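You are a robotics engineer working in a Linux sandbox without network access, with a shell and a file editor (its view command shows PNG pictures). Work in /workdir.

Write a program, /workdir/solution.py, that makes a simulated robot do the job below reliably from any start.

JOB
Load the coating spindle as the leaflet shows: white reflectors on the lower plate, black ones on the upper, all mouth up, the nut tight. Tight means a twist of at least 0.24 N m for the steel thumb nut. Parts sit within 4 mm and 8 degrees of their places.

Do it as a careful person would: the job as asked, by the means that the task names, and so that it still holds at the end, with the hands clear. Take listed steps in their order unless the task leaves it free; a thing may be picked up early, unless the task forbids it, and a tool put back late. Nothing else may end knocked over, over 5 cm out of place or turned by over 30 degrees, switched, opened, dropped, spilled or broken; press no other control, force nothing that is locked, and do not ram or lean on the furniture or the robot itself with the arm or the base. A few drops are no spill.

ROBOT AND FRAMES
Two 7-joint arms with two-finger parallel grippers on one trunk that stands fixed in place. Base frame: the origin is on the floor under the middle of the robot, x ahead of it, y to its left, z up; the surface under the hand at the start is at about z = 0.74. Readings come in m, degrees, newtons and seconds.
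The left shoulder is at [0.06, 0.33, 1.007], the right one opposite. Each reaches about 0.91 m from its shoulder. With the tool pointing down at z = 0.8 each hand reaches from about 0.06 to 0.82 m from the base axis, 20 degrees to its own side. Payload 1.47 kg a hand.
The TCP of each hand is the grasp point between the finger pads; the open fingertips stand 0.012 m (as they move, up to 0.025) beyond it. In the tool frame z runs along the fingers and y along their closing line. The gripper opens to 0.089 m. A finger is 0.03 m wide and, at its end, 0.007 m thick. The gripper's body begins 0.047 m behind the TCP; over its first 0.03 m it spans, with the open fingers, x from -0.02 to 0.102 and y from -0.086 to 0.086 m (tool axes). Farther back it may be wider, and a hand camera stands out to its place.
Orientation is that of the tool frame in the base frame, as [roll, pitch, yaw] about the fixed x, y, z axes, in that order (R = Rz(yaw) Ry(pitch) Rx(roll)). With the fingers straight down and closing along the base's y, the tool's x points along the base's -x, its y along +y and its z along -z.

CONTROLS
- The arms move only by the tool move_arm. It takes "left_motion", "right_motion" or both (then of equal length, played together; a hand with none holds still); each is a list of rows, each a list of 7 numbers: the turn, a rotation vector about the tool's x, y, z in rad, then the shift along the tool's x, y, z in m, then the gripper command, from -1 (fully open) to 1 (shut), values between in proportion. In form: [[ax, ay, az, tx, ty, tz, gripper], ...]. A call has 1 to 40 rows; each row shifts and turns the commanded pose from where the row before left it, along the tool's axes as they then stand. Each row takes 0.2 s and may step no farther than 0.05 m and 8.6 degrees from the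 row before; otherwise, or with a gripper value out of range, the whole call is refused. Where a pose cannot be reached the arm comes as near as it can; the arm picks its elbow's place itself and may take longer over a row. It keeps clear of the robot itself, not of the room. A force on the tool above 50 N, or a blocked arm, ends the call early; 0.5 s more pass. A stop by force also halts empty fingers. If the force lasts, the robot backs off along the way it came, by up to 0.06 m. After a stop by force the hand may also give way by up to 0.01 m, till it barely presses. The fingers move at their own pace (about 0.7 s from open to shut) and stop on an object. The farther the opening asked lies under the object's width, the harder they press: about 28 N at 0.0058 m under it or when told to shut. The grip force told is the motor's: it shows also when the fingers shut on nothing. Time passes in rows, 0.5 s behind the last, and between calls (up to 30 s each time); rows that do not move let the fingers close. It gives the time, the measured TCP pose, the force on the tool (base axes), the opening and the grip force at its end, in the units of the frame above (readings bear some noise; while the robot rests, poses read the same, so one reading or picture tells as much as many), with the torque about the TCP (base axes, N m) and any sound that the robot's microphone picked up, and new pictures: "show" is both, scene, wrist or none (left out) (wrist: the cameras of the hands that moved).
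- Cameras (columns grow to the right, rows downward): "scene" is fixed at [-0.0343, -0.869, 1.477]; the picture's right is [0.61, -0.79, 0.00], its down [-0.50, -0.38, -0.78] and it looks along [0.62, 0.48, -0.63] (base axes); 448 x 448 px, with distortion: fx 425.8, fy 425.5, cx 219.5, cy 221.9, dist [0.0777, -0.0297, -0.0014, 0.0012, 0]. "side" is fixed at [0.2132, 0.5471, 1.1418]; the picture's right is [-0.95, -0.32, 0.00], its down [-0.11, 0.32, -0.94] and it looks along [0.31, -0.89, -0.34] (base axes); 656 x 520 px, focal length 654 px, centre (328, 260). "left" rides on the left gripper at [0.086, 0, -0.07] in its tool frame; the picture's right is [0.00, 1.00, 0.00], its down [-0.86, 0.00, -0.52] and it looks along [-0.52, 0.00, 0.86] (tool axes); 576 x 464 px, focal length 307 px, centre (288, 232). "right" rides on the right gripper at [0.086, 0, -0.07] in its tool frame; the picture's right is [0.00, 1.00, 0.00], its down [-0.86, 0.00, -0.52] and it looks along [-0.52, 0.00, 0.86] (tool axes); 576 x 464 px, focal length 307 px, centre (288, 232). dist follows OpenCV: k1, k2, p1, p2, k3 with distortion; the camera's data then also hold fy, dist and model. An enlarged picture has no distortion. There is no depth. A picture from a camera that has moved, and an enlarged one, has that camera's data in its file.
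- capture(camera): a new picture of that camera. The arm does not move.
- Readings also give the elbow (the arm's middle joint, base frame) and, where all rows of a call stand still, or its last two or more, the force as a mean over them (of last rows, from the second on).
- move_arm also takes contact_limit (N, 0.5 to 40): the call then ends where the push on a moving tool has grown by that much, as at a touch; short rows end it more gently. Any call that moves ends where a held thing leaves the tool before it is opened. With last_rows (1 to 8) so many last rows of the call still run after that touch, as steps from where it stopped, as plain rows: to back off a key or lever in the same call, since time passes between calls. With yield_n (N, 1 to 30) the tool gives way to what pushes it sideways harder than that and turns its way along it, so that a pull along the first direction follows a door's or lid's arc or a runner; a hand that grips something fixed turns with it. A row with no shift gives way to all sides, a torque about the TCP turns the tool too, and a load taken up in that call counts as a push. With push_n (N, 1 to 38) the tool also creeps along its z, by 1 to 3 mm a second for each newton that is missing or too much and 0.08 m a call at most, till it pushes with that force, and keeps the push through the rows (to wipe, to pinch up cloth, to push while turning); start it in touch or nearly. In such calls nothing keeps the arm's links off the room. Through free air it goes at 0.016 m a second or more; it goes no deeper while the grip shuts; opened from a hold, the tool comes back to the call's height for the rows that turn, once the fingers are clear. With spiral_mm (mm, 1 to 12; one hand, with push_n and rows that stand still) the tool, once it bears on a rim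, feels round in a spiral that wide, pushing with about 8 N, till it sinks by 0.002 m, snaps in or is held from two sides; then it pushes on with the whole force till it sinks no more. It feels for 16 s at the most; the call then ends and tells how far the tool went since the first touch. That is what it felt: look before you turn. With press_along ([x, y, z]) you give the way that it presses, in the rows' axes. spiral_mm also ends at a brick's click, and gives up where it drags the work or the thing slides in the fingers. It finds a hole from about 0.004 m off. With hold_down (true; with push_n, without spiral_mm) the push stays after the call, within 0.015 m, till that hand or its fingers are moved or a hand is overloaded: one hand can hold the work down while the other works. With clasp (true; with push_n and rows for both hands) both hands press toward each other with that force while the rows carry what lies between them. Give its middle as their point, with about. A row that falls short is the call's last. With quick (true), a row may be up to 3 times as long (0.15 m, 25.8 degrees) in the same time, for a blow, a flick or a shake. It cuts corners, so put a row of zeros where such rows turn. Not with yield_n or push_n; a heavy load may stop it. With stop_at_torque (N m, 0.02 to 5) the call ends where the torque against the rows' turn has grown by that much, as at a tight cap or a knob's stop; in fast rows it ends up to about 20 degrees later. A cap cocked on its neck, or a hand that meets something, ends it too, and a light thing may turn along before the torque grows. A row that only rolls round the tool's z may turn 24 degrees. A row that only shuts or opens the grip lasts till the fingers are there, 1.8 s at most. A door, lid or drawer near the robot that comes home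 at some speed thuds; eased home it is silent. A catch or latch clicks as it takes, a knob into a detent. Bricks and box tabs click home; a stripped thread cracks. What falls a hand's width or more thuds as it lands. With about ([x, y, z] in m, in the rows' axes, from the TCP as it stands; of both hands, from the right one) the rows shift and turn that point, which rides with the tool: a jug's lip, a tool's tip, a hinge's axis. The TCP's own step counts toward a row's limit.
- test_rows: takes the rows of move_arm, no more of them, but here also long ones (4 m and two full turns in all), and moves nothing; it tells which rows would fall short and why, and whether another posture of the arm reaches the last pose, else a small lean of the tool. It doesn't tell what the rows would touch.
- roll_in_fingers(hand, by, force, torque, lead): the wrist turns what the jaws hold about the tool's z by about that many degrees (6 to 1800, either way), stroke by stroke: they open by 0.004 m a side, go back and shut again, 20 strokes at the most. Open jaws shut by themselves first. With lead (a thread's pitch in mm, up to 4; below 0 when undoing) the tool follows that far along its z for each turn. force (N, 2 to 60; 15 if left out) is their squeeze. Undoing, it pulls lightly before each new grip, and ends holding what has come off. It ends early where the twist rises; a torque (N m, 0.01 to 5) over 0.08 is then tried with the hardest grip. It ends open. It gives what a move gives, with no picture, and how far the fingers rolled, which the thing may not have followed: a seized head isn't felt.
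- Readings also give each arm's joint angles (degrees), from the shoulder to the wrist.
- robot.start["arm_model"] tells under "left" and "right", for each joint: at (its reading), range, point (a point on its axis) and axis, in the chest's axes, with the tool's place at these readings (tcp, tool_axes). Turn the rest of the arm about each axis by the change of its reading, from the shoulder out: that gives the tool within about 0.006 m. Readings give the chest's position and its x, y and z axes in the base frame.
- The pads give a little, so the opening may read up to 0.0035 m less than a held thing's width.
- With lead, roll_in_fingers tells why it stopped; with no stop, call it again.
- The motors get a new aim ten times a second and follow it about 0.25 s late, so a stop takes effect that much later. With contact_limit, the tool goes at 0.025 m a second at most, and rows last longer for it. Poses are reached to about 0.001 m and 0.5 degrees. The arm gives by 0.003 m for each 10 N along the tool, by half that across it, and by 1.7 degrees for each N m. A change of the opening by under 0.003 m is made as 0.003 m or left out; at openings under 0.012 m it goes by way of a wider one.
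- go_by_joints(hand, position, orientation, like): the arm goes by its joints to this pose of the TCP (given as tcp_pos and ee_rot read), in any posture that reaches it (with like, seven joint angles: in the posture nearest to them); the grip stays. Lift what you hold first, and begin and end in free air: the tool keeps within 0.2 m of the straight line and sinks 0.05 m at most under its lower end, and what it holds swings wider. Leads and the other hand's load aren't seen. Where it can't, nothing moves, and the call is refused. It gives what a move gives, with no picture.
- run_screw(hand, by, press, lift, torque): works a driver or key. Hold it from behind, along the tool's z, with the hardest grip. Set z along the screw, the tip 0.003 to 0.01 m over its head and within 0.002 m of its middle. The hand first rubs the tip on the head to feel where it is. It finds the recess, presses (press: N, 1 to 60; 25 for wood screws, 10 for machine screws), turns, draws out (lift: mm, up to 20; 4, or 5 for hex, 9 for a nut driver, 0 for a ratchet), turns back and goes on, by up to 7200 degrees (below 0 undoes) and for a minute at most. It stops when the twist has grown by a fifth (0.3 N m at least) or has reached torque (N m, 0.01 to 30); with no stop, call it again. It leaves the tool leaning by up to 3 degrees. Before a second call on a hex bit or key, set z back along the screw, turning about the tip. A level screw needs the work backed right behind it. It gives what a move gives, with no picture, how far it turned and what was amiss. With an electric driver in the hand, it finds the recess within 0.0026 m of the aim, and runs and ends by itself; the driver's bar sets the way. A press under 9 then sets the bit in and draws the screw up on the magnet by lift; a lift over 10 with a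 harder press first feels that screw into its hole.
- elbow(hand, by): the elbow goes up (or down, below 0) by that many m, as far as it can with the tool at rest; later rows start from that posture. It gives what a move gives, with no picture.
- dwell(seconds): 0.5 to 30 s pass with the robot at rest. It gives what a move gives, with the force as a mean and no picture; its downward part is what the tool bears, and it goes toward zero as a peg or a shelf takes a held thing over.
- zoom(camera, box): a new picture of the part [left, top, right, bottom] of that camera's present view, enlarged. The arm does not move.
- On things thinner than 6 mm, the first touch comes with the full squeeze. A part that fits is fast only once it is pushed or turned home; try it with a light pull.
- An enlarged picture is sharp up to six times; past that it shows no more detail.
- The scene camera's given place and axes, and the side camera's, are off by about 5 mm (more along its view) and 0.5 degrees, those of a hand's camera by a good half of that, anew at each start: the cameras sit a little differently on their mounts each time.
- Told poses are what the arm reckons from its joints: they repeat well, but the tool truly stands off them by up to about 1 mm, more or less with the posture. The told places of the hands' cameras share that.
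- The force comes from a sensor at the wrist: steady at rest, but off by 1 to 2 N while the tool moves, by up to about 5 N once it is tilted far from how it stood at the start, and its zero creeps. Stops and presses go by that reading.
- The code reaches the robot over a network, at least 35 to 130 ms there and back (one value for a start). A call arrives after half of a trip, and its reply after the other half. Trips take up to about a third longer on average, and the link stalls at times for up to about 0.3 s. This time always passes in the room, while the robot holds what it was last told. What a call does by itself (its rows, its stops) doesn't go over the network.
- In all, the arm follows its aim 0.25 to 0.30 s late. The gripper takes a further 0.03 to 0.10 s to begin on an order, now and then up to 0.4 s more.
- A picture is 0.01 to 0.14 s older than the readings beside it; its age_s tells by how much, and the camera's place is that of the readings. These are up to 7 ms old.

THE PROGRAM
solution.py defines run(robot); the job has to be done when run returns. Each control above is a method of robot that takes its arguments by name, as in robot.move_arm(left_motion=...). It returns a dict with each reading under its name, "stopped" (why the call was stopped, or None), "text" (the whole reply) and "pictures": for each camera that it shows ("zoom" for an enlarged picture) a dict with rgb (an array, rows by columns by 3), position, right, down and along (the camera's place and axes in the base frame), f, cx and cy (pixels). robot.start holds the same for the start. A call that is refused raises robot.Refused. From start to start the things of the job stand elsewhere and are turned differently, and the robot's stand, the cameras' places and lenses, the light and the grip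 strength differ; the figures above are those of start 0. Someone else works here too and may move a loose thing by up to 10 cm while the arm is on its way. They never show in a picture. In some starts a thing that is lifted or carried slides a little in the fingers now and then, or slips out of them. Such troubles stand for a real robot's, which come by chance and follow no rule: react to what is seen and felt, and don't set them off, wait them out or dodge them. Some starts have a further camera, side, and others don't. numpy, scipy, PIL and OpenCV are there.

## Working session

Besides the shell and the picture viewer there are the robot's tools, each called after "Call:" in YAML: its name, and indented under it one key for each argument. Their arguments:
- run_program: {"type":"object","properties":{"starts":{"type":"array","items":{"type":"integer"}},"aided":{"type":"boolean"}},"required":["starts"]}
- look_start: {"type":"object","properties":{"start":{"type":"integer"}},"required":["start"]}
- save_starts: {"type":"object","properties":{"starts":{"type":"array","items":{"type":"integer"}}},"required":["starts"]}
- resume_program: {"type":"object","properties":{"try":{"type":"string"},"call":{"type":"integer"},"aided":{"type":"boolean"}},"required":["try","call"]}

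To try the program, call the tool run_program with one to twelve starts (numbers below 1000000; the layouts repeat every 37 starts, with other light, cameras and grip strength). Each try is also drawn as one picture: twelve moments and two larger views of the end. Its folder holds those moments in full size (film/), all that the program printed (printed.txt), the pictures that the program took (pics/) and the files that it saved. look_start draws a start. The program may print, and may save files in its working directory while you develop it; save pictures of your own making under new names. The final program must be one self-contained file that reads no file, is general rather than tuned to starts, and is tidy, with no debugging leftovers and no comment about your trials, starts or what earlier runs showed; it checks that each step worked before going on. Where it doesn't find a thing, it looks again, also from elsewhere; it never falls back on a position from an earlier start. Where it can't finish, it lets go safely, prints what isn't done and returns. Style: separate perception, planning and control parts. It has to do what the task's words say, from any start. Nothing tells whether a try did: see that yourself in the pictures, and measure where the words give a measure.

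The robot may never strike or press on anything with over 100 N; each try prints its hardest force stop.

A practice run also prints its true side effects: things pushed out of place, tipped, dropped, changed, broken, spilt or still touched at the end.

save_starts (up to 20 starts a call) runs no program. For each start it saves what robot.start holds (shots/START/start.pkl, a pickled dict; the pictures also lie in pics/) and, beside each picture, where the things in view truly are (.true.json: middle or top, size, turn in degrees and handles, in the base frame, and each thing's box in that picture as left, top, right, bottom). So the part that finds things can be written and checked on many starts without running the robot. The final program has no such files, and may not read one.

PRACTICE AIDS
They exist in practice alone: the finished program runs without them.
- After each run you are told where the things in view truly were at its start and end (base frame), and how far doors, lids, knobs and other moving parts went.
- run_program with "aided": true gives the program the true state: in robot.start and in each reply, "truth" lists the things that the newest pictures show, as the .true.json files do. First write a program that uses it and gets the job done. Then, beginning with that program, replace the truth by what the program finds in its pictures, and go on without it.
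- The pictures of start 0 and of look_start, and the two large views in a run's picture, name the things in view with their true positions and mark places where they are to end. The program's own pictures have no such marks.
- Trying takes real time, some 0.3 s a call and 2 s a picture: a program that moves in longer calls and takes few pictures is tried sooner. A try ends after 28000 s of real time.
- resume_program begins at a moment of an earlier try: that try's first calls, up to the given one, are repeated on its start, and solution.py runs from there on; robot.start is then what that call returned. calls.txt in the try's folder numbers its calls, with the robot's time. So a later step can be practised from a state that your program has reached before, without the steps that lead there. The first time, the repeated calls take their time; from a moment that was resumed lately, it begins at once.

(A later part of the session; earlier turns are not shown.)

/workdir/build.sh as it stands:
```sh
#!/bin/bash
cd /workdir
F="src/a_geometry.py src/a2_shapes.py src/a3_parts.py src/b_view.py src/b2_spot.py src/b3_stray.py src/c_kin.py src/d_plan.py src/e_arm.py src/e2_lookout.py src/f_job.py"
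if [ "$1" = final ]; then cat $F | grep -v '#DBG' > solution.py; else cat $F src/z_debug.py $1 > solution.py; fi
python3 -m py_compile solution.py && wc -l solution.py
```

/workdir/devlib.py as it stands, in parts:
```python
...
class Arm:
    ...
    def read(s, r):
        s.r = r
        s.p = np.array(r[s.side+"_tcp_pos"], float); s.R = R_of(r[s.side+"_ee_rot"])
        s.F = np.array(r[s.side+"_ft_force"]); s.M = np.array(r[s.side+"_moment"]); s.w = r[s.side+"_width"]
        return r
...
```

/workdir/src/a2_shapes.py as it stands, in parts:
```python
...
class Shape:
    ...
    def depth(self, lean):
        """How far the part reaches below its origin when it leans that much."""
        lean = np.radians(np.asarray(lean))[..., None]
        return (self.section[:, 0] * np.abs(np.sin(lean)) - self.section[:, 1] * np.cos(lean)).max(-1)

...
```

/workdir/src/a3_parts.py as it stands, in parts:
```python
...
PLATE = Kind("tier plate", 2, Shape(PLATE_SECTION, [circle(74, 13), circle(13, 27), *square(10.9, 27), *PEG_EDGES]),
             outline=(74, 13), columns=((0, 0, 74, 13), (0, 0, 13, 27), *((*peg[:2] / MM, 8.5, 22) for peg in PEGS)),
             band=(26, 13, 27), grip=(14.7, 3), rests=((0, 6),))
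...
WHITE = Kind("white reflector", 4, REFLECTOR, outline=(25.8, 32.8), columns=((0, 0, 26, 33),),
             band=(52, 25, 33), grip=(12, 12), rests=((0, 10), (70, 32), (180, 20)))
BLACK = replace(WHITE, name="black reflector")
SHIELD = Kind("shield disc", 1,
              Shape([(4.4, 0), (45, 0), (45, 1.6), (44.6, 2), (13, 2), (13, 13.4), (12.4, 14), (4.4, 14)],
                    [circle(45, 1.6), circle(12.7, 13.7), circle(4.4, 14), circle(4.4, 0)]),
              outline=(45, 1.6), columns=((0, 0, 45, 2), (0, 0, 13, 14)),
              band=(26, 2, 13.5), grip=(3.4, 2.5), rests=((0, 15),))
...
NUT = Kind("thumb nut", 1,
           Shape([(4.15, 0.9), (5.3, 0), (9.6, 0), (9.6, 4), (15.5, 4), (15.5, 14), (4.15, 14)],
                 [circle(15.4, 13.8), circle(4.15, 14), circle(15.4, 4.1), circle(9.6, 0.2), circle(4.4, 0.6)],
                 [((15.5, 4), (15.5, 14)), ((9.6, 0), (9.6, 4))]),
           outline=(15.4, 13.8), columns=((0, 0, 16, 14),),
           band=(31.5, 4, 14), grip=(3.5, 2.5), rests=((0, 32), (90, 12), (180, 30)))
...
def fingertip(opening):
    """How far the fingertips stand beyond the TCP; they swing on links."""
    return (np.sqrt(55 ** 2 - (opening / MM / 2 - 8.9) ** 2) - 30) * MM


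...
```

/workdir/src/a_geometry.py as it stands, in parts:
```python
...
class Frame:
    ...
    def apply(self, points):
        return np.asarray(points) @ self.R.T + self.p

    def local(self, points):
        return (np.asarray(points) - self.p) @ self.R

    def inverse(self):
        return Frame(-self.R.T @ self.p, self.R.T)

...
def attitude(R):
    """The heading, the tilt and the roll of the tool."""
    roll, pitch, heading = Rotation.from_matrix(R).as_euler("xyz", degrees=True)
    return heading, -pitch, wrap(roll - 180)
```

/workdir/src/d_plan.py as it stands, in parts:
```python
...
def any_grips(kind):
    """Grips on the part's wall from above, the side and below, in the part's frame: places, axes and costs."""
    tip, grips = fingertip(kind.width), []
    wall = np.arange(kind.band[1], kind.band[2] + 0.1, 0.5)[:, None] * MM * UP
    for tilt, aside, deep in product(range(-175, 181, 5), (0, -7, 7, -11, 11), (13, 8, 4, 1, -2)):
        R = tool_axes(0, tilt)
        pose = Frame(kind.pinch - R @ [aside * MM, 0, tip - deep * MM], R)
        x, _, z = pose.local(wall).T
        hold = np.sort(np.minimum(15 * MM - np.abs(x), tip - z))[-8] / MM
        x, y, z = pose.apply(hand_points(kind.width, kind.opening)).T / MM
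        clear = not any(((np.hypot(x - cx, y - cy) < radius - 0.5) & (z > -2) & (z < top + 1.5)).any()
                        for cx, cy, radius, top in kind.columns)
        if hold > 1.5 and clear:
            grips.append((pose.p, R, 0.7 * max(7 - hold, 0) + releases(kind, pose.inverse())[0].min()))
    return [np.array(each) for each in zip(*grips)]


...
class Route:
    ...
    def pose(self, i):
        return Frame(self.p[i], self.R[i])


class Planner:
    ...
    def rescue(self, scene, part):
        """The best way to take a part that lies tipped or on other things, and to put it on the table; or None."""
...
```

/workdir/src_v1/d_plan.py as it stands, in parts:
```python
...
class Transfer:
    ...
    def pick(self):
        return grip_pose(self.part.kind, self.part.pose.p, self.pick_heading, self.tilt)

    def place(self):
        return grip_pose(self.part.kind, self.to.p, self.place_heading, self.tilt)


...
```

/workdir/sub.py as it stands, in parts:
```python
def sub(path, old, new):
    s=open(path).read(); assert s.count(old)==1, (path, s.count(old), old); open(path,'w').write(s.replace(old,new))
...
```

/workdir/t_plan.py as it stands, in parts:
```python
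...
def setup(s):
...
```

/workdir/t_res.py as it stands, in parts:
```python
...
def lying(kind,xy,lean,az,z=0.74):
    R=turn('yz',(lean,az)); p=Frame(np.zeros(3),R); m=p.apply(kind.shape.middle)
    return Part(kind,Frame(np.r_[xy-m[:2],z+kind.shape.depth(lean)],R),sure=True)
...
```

```bash
cd /workdir && cat src/f_job.py src/z_debug.py; cat t_res.py; cat lg.sh; cat x_drop.py; cat sub.py
```

```text
TABLE_HEIGHT = 0.74
TIGHT = 0.24
PATIENCE = 24  # so many steps in a row may leave the load as it was


class Job:
    """Loads the spindle one transfer at a time, each planned from what was last seen."""

    def __init__(self, robot):
        self.arm, self.idle_arm = Arm(robot, "right"), Arm(robot, "left")
        self.scene = Scene(TABLE_HEIGHT)
        self.lookout = Lookout(self.arm, self.scene)
        self.patience, self.vain_searches = PATIENCE, 0
        self.surveyed = self.inspected = self.tight = False

    def park_idle_arm(self):
        self.idle_arm.rise(0.05)
        self.idle_arm.move(Frame(np.array([0.35, 0.5, 1.15]), self.idle_arm.pose.R), step=0.045)

    def pick(self, move):
        """Takes the part, after a last look at it from close by."""
        arm, scene, part, kind, way = self.arm, self.scene, move.part, move.part.kind, way_up(move.pick)
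        dbg("PICK", kind.name, part.pose.p * 1000, "lean", part.pose.lean, np.array(attitude(move.pick.R)), np.array(attitude(move.place.R)), "loads", bool(move.seat), move.cost) #DBG
        scene.failed_grips.append(move.pick)
        arm.open_in_free_air(scene, kind.opening)
        arm.travel(scene, move.pick.shifted(HOVER * way))
        grip = move.pick.shifted(self.lookout.last_look(part))
        if not arm.planner.has_room(scene.changed(without=[part]), grip, kind):
            raise Trouble(f"the hand has no room at the {kind.name}")
        (arm.settle if kind is NUT else arm.move)(grip.shifted((scene.unseen + 3 * MM) * way))
        try:
            if not arm.descend(grip.p[2], way=way):
                raise Trouble(f"the fingers met something on their way down to the {kind.name}")
            arm.grasp(part)
        except Trouble:
            part.sure = False
            arm.move(grip.shifted(HOVER * way))
            raise
        scene.failed_grips.pop()
        scene.remove(part)

    def line_up(self, move):
        """Brings the held part to just over its peg or the shaft; gives the tool's pose with the part seated."""
        arm, scene, kind, seat = self.arm, self.scene, move.part.kind, move.seat
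        mark, target = (PEG, seat) if kind.shape is REFLECTOR else (TIP, scene.spindle.pose)
        depth = target.p[2] + mark.height - seat.p[2]
        entry = holding_pose(kind, arm.in_hand, seat, move.place).shifted(depth * UP)
        stand = arm.planner.sighting_pose(scene, arm.camera, entry, mark, target)
        dbg("   stand", rel(stand, entry)[:3] if stand else None) #DBG
        arm.travel(scene, stand or entry.shifted(0.02 * UP))
        self.lookout.measure_hold()
        if stand:
            view = arm.zoom(target.p + mark.height * UP, 0.014)
            fit = fit_mark(view, mark, target)
            dbg_view(view, "mark", [(mark, fit.pose, (0, 0, 255))]) #DBG
            dbg("   mark", rel(fit.pose, target), fit.score, fit.seen) #DBG
            if fit.score > 0.45 and fit.seen > 24:
                seat = seat.shifted((fit.pose.p - target.p) * [1, 1, 0])
        goal = holding_pose(kind, arm.in_hand, seat, arm.pose)
        off_centre = kind is NUT and (np.hypot(*arm.in_hand.p[:2]) > 2 * MM or arm.in_hand.lean < 178)
        if off_centre or not arm.planner.has_room(scene, goal, kind):
            raise Trouble(f"the {kind.name} sits askew in the fingers")
        over = goal.shifted((depth + 3 * MM) * UP)
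        arm.move(Frame(np.r_[over.p[:2], max(arm.pose.p[2], over.p[2] + 8 * MM)], over.R), step=0.02)
        arm.settle(over)
        return goal

    def load(self, move):
        """Slides the held part onto its seat, lets go, and checks that it sits there; the nut is started instead."""
        arm, kind = self.arm, move.part.kind
        for attempt in range(3):
            height = self.line_up(move).p[2] + (THREAD_START if kind is NUT else 0)
            if arm.descend(height, beyond=2 * MM):
                break
            if attempt:
                arm.feel_for_hole()
                if arm.descend(height, beyond=2 * MM):
                    break
        else:
            raise Trouble(f"the {kind.name} doesn't go down to its seat")
        if kind is NUT:
            self.scene.loaded.append(Part(NUT, move.seat.shifted(THREAD_START * UP)))
            arm.roll(720, 1.5 * TIGHT)
            return
        arm.open_to(kind.opening)
        arm.rise(HOVER)
        seated = find_seated(arm.look(), kind, move.seat)
        if not seated:
            raise Trouble(f"the {kind.name} isn't seen on its seat")
        self.scene.loaded.append(seated)

    def put_down(self, move):
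        """Lowers the held part to the table and lets go."""
        arm, scene, kind = self.arm, self.scene, move.part.kind
        pose = move.place @ arm.in_hand
        arm.travel(scene, move.place.shifted((scene.unseen + 4 * MM) * UP))
        arm.descend(move.place.p[2], beyond=1.5 * MM)
        if arm.pose.p[2] > move.place.p[2] + 12 * MM:
            scene.blocked.append(pose.p)
            raise Trouble(f"something is in the way of putting the {kind.name} down")
        if scene.stands_on_table(pose):
            pose = Frame(np.r_[pose.p[:2], scene.table], turn("z", pose.yaw))
        scene.loose.append(Part(kind, pose, sure=move.part.sure))
        arm.open_to(kind.opening)

    def carry(self, move):
        """Makes the transfer; where the planner has found none, looks the table over afresh."""
        self.inspected = False
        if move is None:
            self.patience -= 5
            self.lookout.look_over(SURVEY)
            for part in self.scene.strays():
                part.sure = False
            raise Trouble("the part that is needed can't be taken")
        self.pick(move)
        (self.load if move.seat else self.put_down)(move)

    def free_hand(self):
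        """Puts down what the hand still holds after a setback."""
        move = self.arm.planner.way_out(self.scene, self.arm.hand())
        if move is None:
            raise Trouble(f"there is no place to put the {self.arm.kind.name} down")
        self.put_down(move)

    def straddle_nut(self):
        """Sets the open fingers round the nut on the thread; gives how high over its seat it stands."""
        arm, scene, nut = self.arm, self.scene, self.scene.loaded[-1]
        _, (seat,) = scene.changed(without=[nut]).open_seats()
        if nut.distance(arm.pose.p) > 5 * MM:
            arm.open_in_free_air(scene, NUT.opening)
            arm.travel(scene, grip_pose(NUT, nut.pose.p, bearing(seat.p - arm.kinematics.shoulder), 0).shifted(0.02 * UP))
        gap = self.lookout.measure_nut(nut, seat)
        arm.settle(grip_pose(NUT, nut.pose.p, attitude(arm.pose.R)[0], 0))
        return gap

    def tighten(self):
        """Runs the nut farther down its thread; once it is seated, measures the twist that it withstands."""
        arm = self.arm
        self.straddle_nut()
        if not arm.roll(1800, 1.5 * TIGHT):
            return
        if self.straddle_nut() > 1.5 * MM:
            raise Trouble("the nut has stopped short of its seat")
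        arm.grasp(self.scene.loaded[-1])
        try:
            twist = arm.twist(1.3 * TIGHT)
        finally:
            arm.open_to(NUT.opening)
        self.tight = twist > 1.1 * TIGHT
        print(f"The nut withstands a twist of {twist:.2f} N m.")

    def step(self):
        """Does the one thing that is to be done next."""
        scene, planner = self.scene, self.arm.planner
        dbg_state(self) #DBG
        if not self.surveyed:
            self.lookout.survey()
            self.surveyed = True
        elif self.arm.kind:
            self.free_hand()
        elif len(scene.loaded) == len(STEPS):
            self.tighten()
        elif unsure := [part for part in scene.loose if not part.sure]:
            self.lookout.make_sure(unsure[0])
        elif scene.missing() and self.vain_searches < 3:
            self.vain_searches = 0 if self.lookout.search() else self.vain_searches + 1
        elif scene.strays():
            self.carry(planner.tidy_up(scene))
        elif len(scene.open_tier()) == len(PEGS) and not self.inspected:
            self.lookout.inspect_tier()
            self.inspected = True
        else:
            self.carry(planner.next_move(scene))

    def withdraw(self):
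        """Leaves the hand empty and clear of the work."""
        arm = self.arm
        if arm.kind:
            with suppress(Trouble):
                self.free_hand()
        if arm.kind:
            opening = arm.kind.opening
            with suppress(Trouble):
                arm.descend(self.scene.table)
            arm.order_opening(opening)
        with suppress(Trouble):
            arm.rise(HOVER)
        with suppress(Trouble):
            arm.travel(self.scene, Frame(np.array([0.42, -0.45, self.scene.table + 0.3]), tool_axes(0, 0)))

    def run(self):
        """Works on till the nut is tight, or till many steps in a row have brought the load no farther."""
        with suppress(Trouble):
            self.park_idle_arm()
        most_loaded = 0
        while not self.tight and self.patience > 0:
            self.patience -= 1
            try:
                self.step()
            except Trouble as trouble:
                print(f"Setback: {trouble}.")
                dbg("TROUBLE", trouble) #DBG
            if len(self.scene.loaded) > most_loaded:
                most_loaded, self.patience = len(self.scene.loaded), PATIENCE
        self.withdraw()
        if self.tight:
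            print("The spindle is loaded and the nut is tight.")
        else:
            left = [f"load a {kind.name}" for kind, _ in STEPS[len(self.scene.loaded):]]
            print("Not done:", ", ".join(left + ["tighten the nut"]))


def run(robot):
    Job(robot).run()


import pickle as _pickle, time as _time
np.set_printoptions(precision=2, suppress=True, linewidth=200)
_LOG = open("log.txt", "w"); _NOW = [0.0, 0]
def dbg(*a):
    print(f"{_NOW[0]:6.1f} #{_NOW[1]}", *[f"{x:.2f}" if isinstance(x, (float, np.floating)) else x for x in a], file=_LOG, flush=True)
_N = [0]
def dbg_view(view, tag, overlays=()):
    _N[0] += 1
    im = view.rgb[..., ::-1].copy()
    for shape, pose, colour in overlays:
        pts = pose.apply(visible_edges(view, shape, pose)[0])
        for u in view.project(pts): cv2.circle(im, tuple((u * 16).round().astype(int).tolist()), 14, colour, -1, cv2.LINE_AA, 4)
    cv2.imwrite(f"v{_N[0]:03d}_{tag.replace(' ', '_')}.jpg", im)
    _pickle.dump(dict(png=cv2.imencode(".png", view.rgb)[1], told=(view.told.p, view.told.R), pose=(view.pose.p, view.pose.R), f=view.f, centre=view.centre,
                      hand=(view.hand.pose.p, view.hand.pose.R, view.hand.opening), over=[(o[1].p, o[1].R) for o in overlays], truth=_LAST.get('truth')), open(f"v{_N[0]:03d}.pkl", "wb"))
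    dbg("   view", _N[0], tag)
def rel(a, b):
    return np.r_[(a.p - b.p) * 1000, np.degrees(Rotation.from_matrix(a.R @ b.R.T).as_rotvec())]
_LAST = {}; _TRUTH = {}
def dbg_reply(arm, reply):
    _NOW[:] = reply.get("t", _NOW[0]), _NOW[1] + 1
    for name in ("ft_force", "grip_force"): _LAST[name] = reply.get(f"{arm.side}_{name}", _LAST.get(name))
    extra = [l for l in reply.get("text", "").split("\n") if l and not l.startswith(("left_", "right_", "t:", "chest", "right joints", "left joints", "stops so far", "taken", "stopped in row")) and "has an f" not in l or l.startswith("stopped in row") and "as much as was asked" not in l]
    if extra and reply is not arm.robot.start: dbg("   TEXT", [e[:200] for e in extra])
    truth = reply.get("truth")
    _LAST["truth"] = truth
    for t in truth or []:
        c = np.array(t["centre"]); known = _TRUTH.setdefault(t["name"], [])
        if not any(np.abs(c - k).max() < 0.0025 for k in known):
            known.append(c)
            if _NOW[0] > 50 or t["tilt"]: dbg("   TRUTH", t["name"], c * 1000, "yaw", t["yaw"], "tilt", t["tilt"], "from tcp", arm.pose.local(c) * 1000)


def dbg_state(job):
    sc = job.scene
    if not sc.spindle: return
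    f = lambda p: (p.kind.name, p.pose.p.round(5).tolist(), Rotation.from_matrix(p.pose.R).as_rotvec().round(5).tolist())
    with open("state.txt", "a") as out:
        print(_NOW[1], repr(dict(spindle=f(sc.spindle), loaded=[f(p) for p in sc.loaded], loose=[f(p) for p in sc.loose], mount=job.arm.mount_error.tolist(),
              leaflet=(sc.leaflet.p.tolist(), sc.leaflet.yaw), order=job.arm.order, held=job.arm.kind and job.arm.kind.name)), file=out)
def dbg_restore(job, st, call):
    kinds = {k.name: k for k in KINDS}
    g = lambda t: Part(kinds[t[0]], Frame(np.array(t[1]), Rotation.from_rotvec(t[2]).as_matrix()), sure=True)
    sc = job.scene
    sc.spindle, sc.loaded, sc.loose = g(st["spindle"]), [g(t) for t in st["loaded"]], [g(t) for t in st["loose"]]
    sc.leaflet, sc.unseen = Frame(np.array(st["leaflet"][0]), turn("z", st["leaflet"][1])), REFLECTOR.height
    job.arm.mount_error, job.arm.order, job.surveyed = np.array(st["mount"]), st["order"], True
    job.park_idle_arm = lambda: None
    _NOW[1] = call
from t_plan import *
rng=np.random.default_rng(int(sys.argv[1]))
def lying(kind,xy,lean,az,z=0.74):
    R=turn('yz',(lean,az)); p=Frame(np.zeros(3),R); m=p.apply(kind.shape.middle)
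    return Part(kind,Frame(np.r_[xy-m[:2],z+kind.shape.depth(lean)],R),sure=True)
CASES=[(WHITE,70),(BLACK,70),(BLACK,70),(WHITE,180),(SPACER,90),(NUT,90),(NUT,180),(RING,90)]
for n in range(int(sys.argv[2])):
    s=int(rng.integers(37)); sc,pl=setup(s); kind,lean=CASES[n%len(CASES)]
    while True:
        k,seats=sc.open_seats(); c=[p for p in sc.loose if p.kind is k]
        if not c: break
        part=c[0]; sc.remove(part)
        if k is kind and (kind.count==1 or len(c)==1 or rng.random()<0.4): break
        sc.loaded.append(Part(k,seats[0]))
    for _ in range(1000):
        a=rng.random(); xy=(a*part.pose.p+(1-a)*sc.spindle.pose.p)[:2]+rng.normal(0,0.04,2)
        st=lying(kind,xy,lean,rng.uniform(-180,180))
        if sc.ground(st.middle[None],st.columns()[0,2]*0.85)[0]==0: break
    sc.loose.append(st); out=[]; t0=time.time()
    for i in range(7):
        if not sc.strays(): break
        m=pl.tidy_up(sc)
        if not m: out.append('FAIL'); break
        sc.remove(m.part); q=m.place@m.pick.inverse()@m.part.pose; k=m.part.kind; L=q.lean
        if k.reversible: L=min(L,180-L)
        rest=min(k.rests,key=lambda r:abs(r[0]-L))[0]
        sc.loose.append(lying(k,q.apply(k.shape.middle)[:2],rest,bearing(q.R[:,2])))
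        a,b=attitude(m.pick.R),attitude(m.place.R)
        out.append(f"{'' if k is kind and m.part.pose.lean>5 else 'N:'}t{a[1]:.0f}r{a[2]:.0f}>{b[1]:.0f} L{L:.0f} d{(q.p[2]-k.shape.depth(q.lean)-.74)*1000:.0f}({m.cost:.0f})")
    print(s,kind.name,lean,st.middle[:2],round(bearing(st.pose.R[:,2])),f'{time.time()-t0:.0f}s',' | '.join(out),flush=True)
#!/bin/bash
# lg.sh run [extra exclude]
grep -v -E " view |travel|   leg|${2:-zzzz}" /workdir/runs/$1/log.txt | cut -c1-200


def run(robot):
    job = Job(robot); arm, scene = job.arm, job.scene
    job.park_idle_arm()
    while len(scene.loaded) < 4: job.step()
    def drop(kind, tilt0, tilt1, place, height):
        parts = sorted([p for p in scene.loose if p.kind is kind], key=lambda p: p.distance(np.array([.55, -.33, 0])))
        for part in parts:
            costs = arm.planner.grip_costs(scene.changed(without=[part]), kind, part.pose.p)[list(TILTS).index(tilt0)]
            if np.isfinite(costs.min()): break
        h = HEADINGS[costs.argmin()]
        job.pick(Transfer(part, part.pose, tilt0, h, h, 0, False))
        if place is None: place = arm.planner.free_spots(scene, part, part.pose.p)[0]; scene.blocked.append(place)
        arm.travel(scene, Frame(np.r_[place[:2], 0.74 + max(height, 0.13)], tool_axes(bearing(place - arm.kinematics.shoulder), tilt1)))
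        arm.descend(0.74 + height)
        arm.open_to(kind.opening + 0.01); arm.rise(0.08)
        return place
    places = []
    for args in ((WHITE, 0, 40, scene.spindle.pose.p + [-0.045, -0.03, 0], 0.11), (BLACK, 0, 50, None, 0.05), (WHITE, 44, -70, None, 0.09), (SPACER, 44, -30, None, 0.04), (NUT, 44, -35, None, 0.04), (BLACK, 44, -75, None, 0.1)):
        try: places.append(drop(*args))
        except Exception as e:
            dbg("DROPFAIL", repr(e))
            if arm.kind: arm.open_to(FULL_OPENING)
    dbg_state(job)
    scene.unseen = 0.05
    for view in job.views_from(SURVEY + SECOND_LOOK[:3]):
        for t in _LAST["truth"]:
            c = np.array(t["centre"])
            if t["tilt"] > 5 and view.shows(c[None], 40)[0]:
                z = arm.zoom(c, 0.06); dbg_view(z, "zoom " + t["name"])
def sub(path, old, new):
    s=open(path).read(); assert s.count(old)==1, (path, s.count(old), old); open(path,'w').write(s.replace(old,new))
def between(path, a, b, new):
    s=open(path).read(); i=s.index(a); j=s.index(b,i) if b else len(s); open(path,'w').write(s[:i]+new+s[j:])
```

```bash
cd /workdir && ./build.sh && cat t_plan.py && cat t_fits.py && ls runs/021_start6 | head -20
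```

```text
2055 solution.py
import pickle,sys,time,lay
for f in "a_geometry a2_shapes a3_parts b_view b2_spot b3_stray c_kin d_plan".split(): exec(open(f'/workdir/src/{f}.py').read())
np.set_printoptions(precision=2,suppress=True,linewidth=170)
NAME={'spindle':'coating spindle','tier plate':'tier plate','brass spacer':'brass spacer','white reflector':'white raw reflector','black reflector':'black raw reflector','shield disc':'shield disc','lot ring':'lot ring','thumb nut':'steel thumb nut'}
KIND={NAME[k.name]:k for k in KINDS}
def setup(s):
    T=lay.truth(s); st=pickle.load(open(f'shots/{s}/start.pkl','rb'))
    sc=Scene(0.74); sc.unseen=0.033
    P=[Part(KIND[t['name']],Frame(np.r_[t['centre'][:2],0.74],turn('z',t['yaw']))) for t in T if t['name'] in KIND]
    sp=[p for p in P if p.kind is SPINDLE]
    if not sp:
        best=max([(min(p.distance(np.array([x,y,0]))-p.kind.shape.radius for p in P),x,y) for x in (0.61,0.66) for y in (-0.34,-0.39,-0.44)])
        sp=[Part(SPINDLE,Frame(np.array([best[1],best[2],0.74])))]; P+=sp
    sc.spindle=sp[0]; sc.loose=[p for p in P if p.kind is not SPINDLE]; sc.leaflet=Frame(sp[0].pose.p+[0.187,0,0])
    return sc,Planner(Kinematics(st,'right'))
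if __name__=='__main__':
  for s in map(int,sys.argv[1:]):
    sc,pl=setup(s); t0=time.time()
    cur=Frame(np.array([0.5,-0.33,1.0]),tool_axes(0,30)); out=[]
    for i in range(25):
        if len(sc.loaded)==15: break
        m=pl.next_move(sc)
        if not m: out.append('FAIL '+sc.open_seats()[0].name); break
        k=m.part.kind
        a='' if pl.route(sc,Hand(cur,k.opening),m.pick.shifted(HOVER*UP)) else '!'
        sc=sc.changed(without=[m.part]); cur=m.place
        b='' if pl.has_room(sc,m.place,k) and pl.has_room(sc,m.pick,k) else '?'
        if m.seat: sc=sc.changed(loaded=[Part(k,m.seat)])
        else: q=m.place@m.pick.inverse()@m.part.pose; sc.loose=sc.loose+[Part(k,q)]
        out.append(f"{'' if m.seat else 'R:'}{k.name.split()[0][:3]}{a}{attitude(m.pick.R)[1]:.0f}{b}({m.cost:.0f})")
    print(s,len(sc.parts()),f'{time.time()-t0:.0f}s',' '.join(out),flush=True)
  print(len(hand_points(NUT.width,NUT.opening)),len(hand_points(NUT.width)))
from dv import *
import collections,re
K={k.name.replace(' ','_'):k for k in KINDS}
S=collections.defaultdict(list)
for f in sorted(glob.glob('runs/021_start*/v*.jpg')):
    m=re.search(r'v\d+_(held|pick|seated)_(.*).jpg',f)
    if not m or ('start6' in f and int(f.split('/v')[1][:3])>73): continue
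    v=load(f); k=K[m[2]]; g=v.over[0]
    old=Fit(g,0,0)
    fit=fit_held(v,k,g) if m[1]=='held' else fit_upright(v,k,g.p)
    S[m[1],m[2]].append(np.r_[fit.score,v.hand.pose.R.T@(fit.pose.p-g.p)*1000,np.degrees(np.arccos(min(1,fit.pose.R[:,2]@g.R[:,2])))])
for key,a in sorted(S.items()):
    a=np.array(a); print(key,len(a),'score',np.sort(a[:,0])[[0,min(1,len(a)-1),len(a)//2,-1]],'shift mean',a[:,1:4].mean(0),'max',np.abs(a[:,1:]).max(0))
calls.txt
film.png
log.txt
printed.txt
solution.py
v001.pkl
v001_survey.jpg
v002.pkl
v002_survey.jpg
v003.pkl
v003_survey.jpg
v004.pkl
v004_survey.jpg
v005.pkl
v005_survey.jpg
v006.pkl
v006_survey.jpg
v007.pkl
v007_round.jpg
v008.pkl
```

Call:
run_program:
  starts: [6,20]
  aided: true

```text
start 6: the program ran to its end; ended at 616 s after 342 calls; force stops 0; side effects: none; picture: runs/023_start6/film.png
truly, at the start (base frame, m): tier plate middle [0.701, -0.225, 0.753], turned -85.0 degrees; brass spacer middle [0.502, -0.306, 0.751], turned 14.0 degrees; white raw reflector middle [0.755, -0.505, 0.756], turned -177.0 degrees; white raw reflector middle [0.497, -0.24, 0.756], turned -127.0 degrees; white raw reflector middle [0.67, -0.084, 0.756], turned 39.0 degrees; white raw reflector middle [0.851, -0.008, 0.756], turned -101.0 degrees; tier plate middle [0.637, -0.607, 0.753], turned -90.0 degrees; brass spacer middle [0.582, -0.173, 0.751], turned 96.0 degrees; black raw reflector middle [0.487, -0.42, 0.756], turned -23.0 degrees; black raw reflector middle [0.656, -0.778, 0.756], turned -109.0 degrees; black raw reflector middle [0.47, -0.506, 0.756], turned -132.0 degrees; black raw reflector middle [0.489, -0.626, 0.756], turned -57.0 degrees; shield disc middle [0.58, 0.079, 0.747], turned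 67.0 degrees; lot ring middle [0.4, -0.302, 0.745], turned -107.0 degrees; steel thumb nut middle [0.581, -0.23, 0.747], turned 85.0 degrees; coating spindle middle [0.66, -0.39, 0.815], turned -90.0 degrees
truly, at the end (base frame, m): tier plate middle [0.66, -0.39, 0.769], turned -90.0 degrees; brass spacer middle [0.661, -0.39, 0.794], turned -91.0 degrees; white raw reflector middle [0.699, -0.429, 0.785], turned -79.0 degrees; white raw reflector middle [0.7, -0.35, 0.785], turned -120.0 degrees; white raw reflector middle [0.621, -0.35, 0.785], turned 2.0 degrees; white raw reflector middle [0.62, -0.429, 0.785], turned -105.0 degrees; tier plate middle [0.661, -0.39, 0.818], turned -89.0 degrees; brass spacer middle [0.661, -0.39, 0.843], turned 56.0 degrees; black raw reflector middle [0.7, -0.35, 0.834], turned -13.0 degrees; black raw reflector middle [0.621, -0.429, 0.834], turned -74.0 degrees; black raw reflector middle [0.701, -0.429, 0.834], turned -125.0 degrees; black raw reflector middle [0.621, -0.351, 0.834], turned -20.0 degrees; shield disc middle [0.661, -0.39, 0.861], turned 22.0 degrees; lot ring middle [0.66, -0.39, 0.873], turned -117.0 degrees; steel thumb nut middle [0.66, -0.39, 0.885], turned 32.0 degrees; coating spindle middle [0.66, -0.39, 0.815], turned -90.0 degrees
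The nut withstands a twist of 0.35 N m.
The spindle is loaded and the nut is tight.

start 20: the program ran to its end; ended at 614 s after 350 calls; force stops 0; side effects: none; picture: runs/023_start20/film.png
truly, at the start (base frame, m): tier plate middle [0.73, -0.166, 0.753], turned 89.0 degrees; brass spacer middle [0.607, -0.13, 0.751], turned -177.0 degrees; white raw reflector middle [0.569, -0.451, 0.756], turned -101.0 degrees; white raw reflector middle [0.449, -0.189, 0.756], turned -156.0 degrees; white raw reflector middle [0.603, 0.09, 0.756], turned -7.0 degrees; white raw reflector middle [0.861, -0.018, 0.756], turned 43.0 degrees; tier plate middle [0.745, -0.52, 0.753], turned -83.0 degrees; brass spacer middle [0.55, -0.297, 0.751], turned 84.0 degrees; black raw reflector middle [0.612, -0.55, 0.756], turned -177.0 degrees; black raw reflector middle [0.45, -0.592, 0.756], turned -135.0 degrees; black raw reflector middle [0.822, -0.669, 0.756], turned -179.0 degrees; black raw reflector middle [0.628, -0.663, 0.756], turned -8.0 degrees; shield disc middle [0.477, -0.049, 0.747], turned 177.0 degrees; lot ring middle [0.555, -0.221, 0.745], turned -67.0 degrees; steel thumb nut middle [0.755, -0.006, 0.747], turned 101.0 degrees; coating spindle middle [0.66, -0.34, 0.815], turned -90.0 degrees
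truly, at the end (base frame, m): tier plate middle [0.66, -0.34, 0.769], turned 0.0 degrees; brass spacer middle [0.661, -0.339, 0.843], turned 164.0 degrees; white raw reflector middle [0.7, -0.301, 0.785], turned -11.0 degrees; white raw reflector middle [0.7, -0.38, 0.785], turned 169.0 degrees; white raw reflector middle [0.621, -0.3, 0.785], turned -60.0 degrees; white raw reflector middle [0.62, -0.379, 0.785], turned 9.0 degrees; tier plate middle [0.66, -0.34, 0.818], turned -90.0 degrees; brass spacer middle [0.66, -0.34, 0.794], turned 88.0 degrees; black raw reflector middle [0.7, -0.3, 0.834], turned -150.0 degrees; black raw reflector middle [0.621, -0.301, 0.834], turned -95.0 degrees; black raw reflector middle [0.621, -0.379, 0.834], turned -130.0 degrees; black raw reflector middle [0.701, -0.379, 0.834], turned 17.0 degrees; shield disc middle [0.661, -0.34, 0.861], turned 141.0 degrees; lot ring middle [0.66, -0.34, 0.873], turned -77.0 degrees; steel thumb nut middle [0.66, -0.34, 0.885], turned 52.0 degrees; coating spindle middle [0.66, -0.34, 0.815], turned -90.0 degrees
The nut withstands a twist of 0.43 N m.
The spindle is loaded and the nut is tight.
```

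```bash
cd /workdir && grep -E "TROUBLE|SEARCH|seated|twist" runs/023_start6/log.txt | cut -c1-160 | grep -v " view " | head -70; cat runs/023_start6/printed.txt
```

```text
  51.5 #26 SEARCH ['white reflector']
  96.0 #52    seated [0.36 0.04 0.  ] 0.11 0.53 281
 129.7 #74    seated [-0.99 -0.12 -0.  ] -0.25 0.51 121
 154.0 #93    seated [-0.67 -0.88  0.  ] -5.72 0.53 227
 174.6 #109    seated [-1.15  0.19  0.  ] -6.63 0.61 225
 199.0 #127    seated [ 0.23 -0.13  0.  ] -3.90 0.61 227
 228.2 #147    seated [-0.42  1.26  0.  ] 8.21 0.68 201
 231.3 #150    seated [-0.22  0.14  0.  ] -1.34 0.64 228
 231.3 #150    seated [-0.2  -0.15  0.  ] 1.88 0.65 231
 231.3 #150    seated [0.14 0.18 0.  ] -5.24 0.65 172
 231.3 #150    seated [-0.23 -0.58  0.  ] -4.70 0.50 163
 260.3 #169    seated [ 0.42 -0.36  0.  ] 0.09 0.54 320
 285.2 #189    seated [-0.11  0.49 -0.  ] -2.42 0.58 125
 309.1 #208    seated [-0.96 -1.35  0.  ] -0.01 0.56 228
 332.7 #226    seated [-1.73  0.5   0.  ] -4.68 0.60 228
 352.8 #243    seated [ 0.22 -0.92  0.  ] -2.77 0.58 227
 373.4 #260    seated [0.8  0.85 0.  ] -4.04 0.61 226
 376.5 #263    seated [0.12 1.44 0.  ] -4.56 0.59 229
 376.5 #263    seated [1.92 0.94 0.  ] -2.68 0.62 227
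 376.5 #263    seated [0.05 0.36 0.  ] -0.00 0.60 106
 376.5 #263    seated [ 0.13 -0.1   0.  ] -3.72 0.62 221
 399.6 #280    seated [ 0.45 -0.15  0.  ] 4.02 0.62 156
 423.1 #301    seated [ 0.17 -0.91 -0.  ] -2.60 0.63 132
 607.0 #329    TEXT ['fingers rolled: 386.0', 'strokes: 5', 'stopped: the twist at the wrist rose to the torque asked for']
 611.3 #333    twist [0.04 0.   0.35]
The nut withstands a twist of 0.35 N m.
The spindle is loaded and the nut is tight.
```

View /workdir/runs/023_start6/film.png

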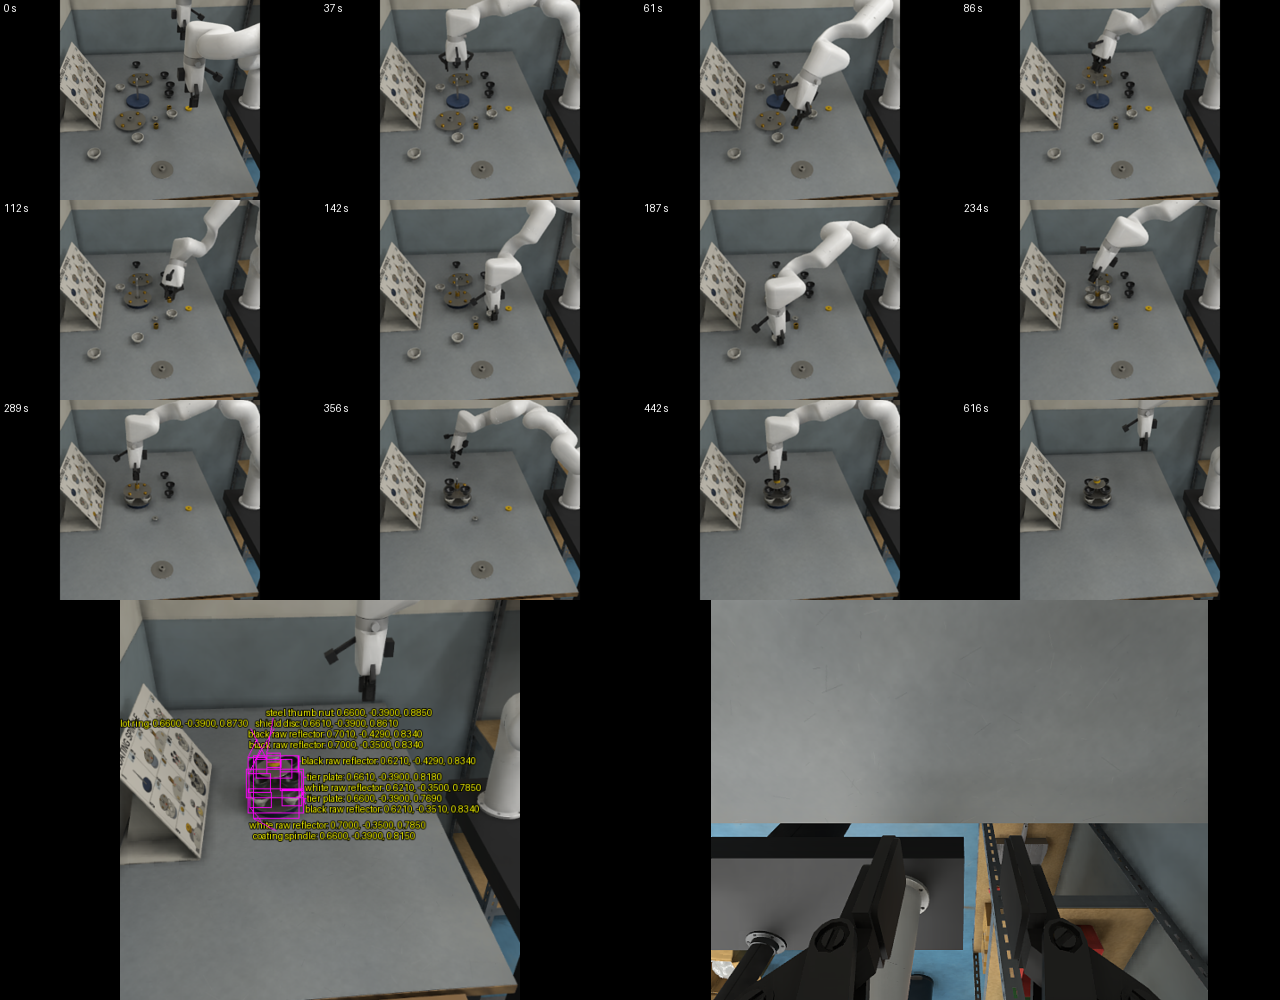

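```bash
cd /workdir && cp -r src src_v3 && python3 - <<'E'
from sub import *
sub('src/d_plan.py',"(0, -7, 7, -11, 11), (13, 8, 4, 1, -2)):","(0, -7, 7, -11, 11, -13.5, 13.5), (13, 8, 4, 2, 0, -2)):")
sub('src/d_plan.py',"if hold > 1.5 and clear:","if hold > 0.8 and clear:")
sub('src/a3_parts.py',"rests=((0, 10), (70, 32), (180, 20)))","rests=((0, 10), (70, 36), (180, 20)))")
E
cat > t_up.py <<'E'
from t_plan import *
exec(open('t_res.py').read().split('rng=')[1].split('\n',1)[1].split('CASES')[0])
sc,pl=setup(6); sc.loose=[]
for kind,lean in ((WHITE,180),(NUT,180),(SHIELD,180),(PLATE,180)):
    t0=time.time(); g=any_grips(kind); print(kind.name,len(g[0]),np.isfinite(g[2]).sum(),time.time()-t0)
    for xy in ([0.5,-0.6],[0.75,-0.1],[0.4,-0.3]):
        st=lying(kind,np.array(xy),lean,30); sc.loose=[st]
        m=pl.rescue(sc,st)
        if not m: print('none'); continue
        q=m.place@m.pick.inverse()@st.pose; a,b=attitude(m.pick.R),attitude(m.place.R)
        print(xy,np.array(a),np.array(b),q.lean,(q.p[2]-kind.shape.depth(q.lean)-.74)*1000,m.cost,m.pick.local(st.pose.apply(kind.pinch))*1000, fingertip(kind.width)*1000)
E
python3 t_up.py
```

```text
white reflector 1518 1518 0.5134961605072021
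[0.5, -0.6] [-30. -20.   0.] [-155.   60.   -0.] 100.0 1.983082467131525 17.73072665012468 [13.5  -0.   20.27] 22.274181007453386
[0.75, -0.1] [130. -20.   0.] [-80.  60.   0.] 100.0 1.983082467131525 18.39920814330461 [13.5  -0.   20.27] 22.274181007453386
[0.4, -0.3] [ 10. -20.   0.] [-115.   60.   -0.] 100.00000000000001 1.983082467131525 19.589082772594562 [13.5  -0.   20.27] 22.274181007453386
thumb nut 2242 2236 0.7064218521118164
[0.5, -0.6] [-40.  60.   0.] [-30. -25.   0.] 94.99999999999999 0.1917486303931737 11.119883000045679 [-13.5   -0.    22.57] 24.571764677349403
[0.75, -0.1] [20. 60.  0.] [ 75. -25.  -0.] 94.99999999999999 0.1917486303931737 12.358031690651575 [-13.5    0.    22.57] 24.571764677349403
[0.4, -0.3] [ 10. -40.   0.] [105.  45.  -0.] 95.0 4.861533167283105 17.384566119877288 [11.   -0.   24.57] 24.571764677349403
shield disc 193 152 0.2753453254699707
none
none
none
tier plate 330 268 0.32135701179504395
none
none
none
```

```bash
cd /workdir && ./build.sh
```

```text
2055 solution.py
```

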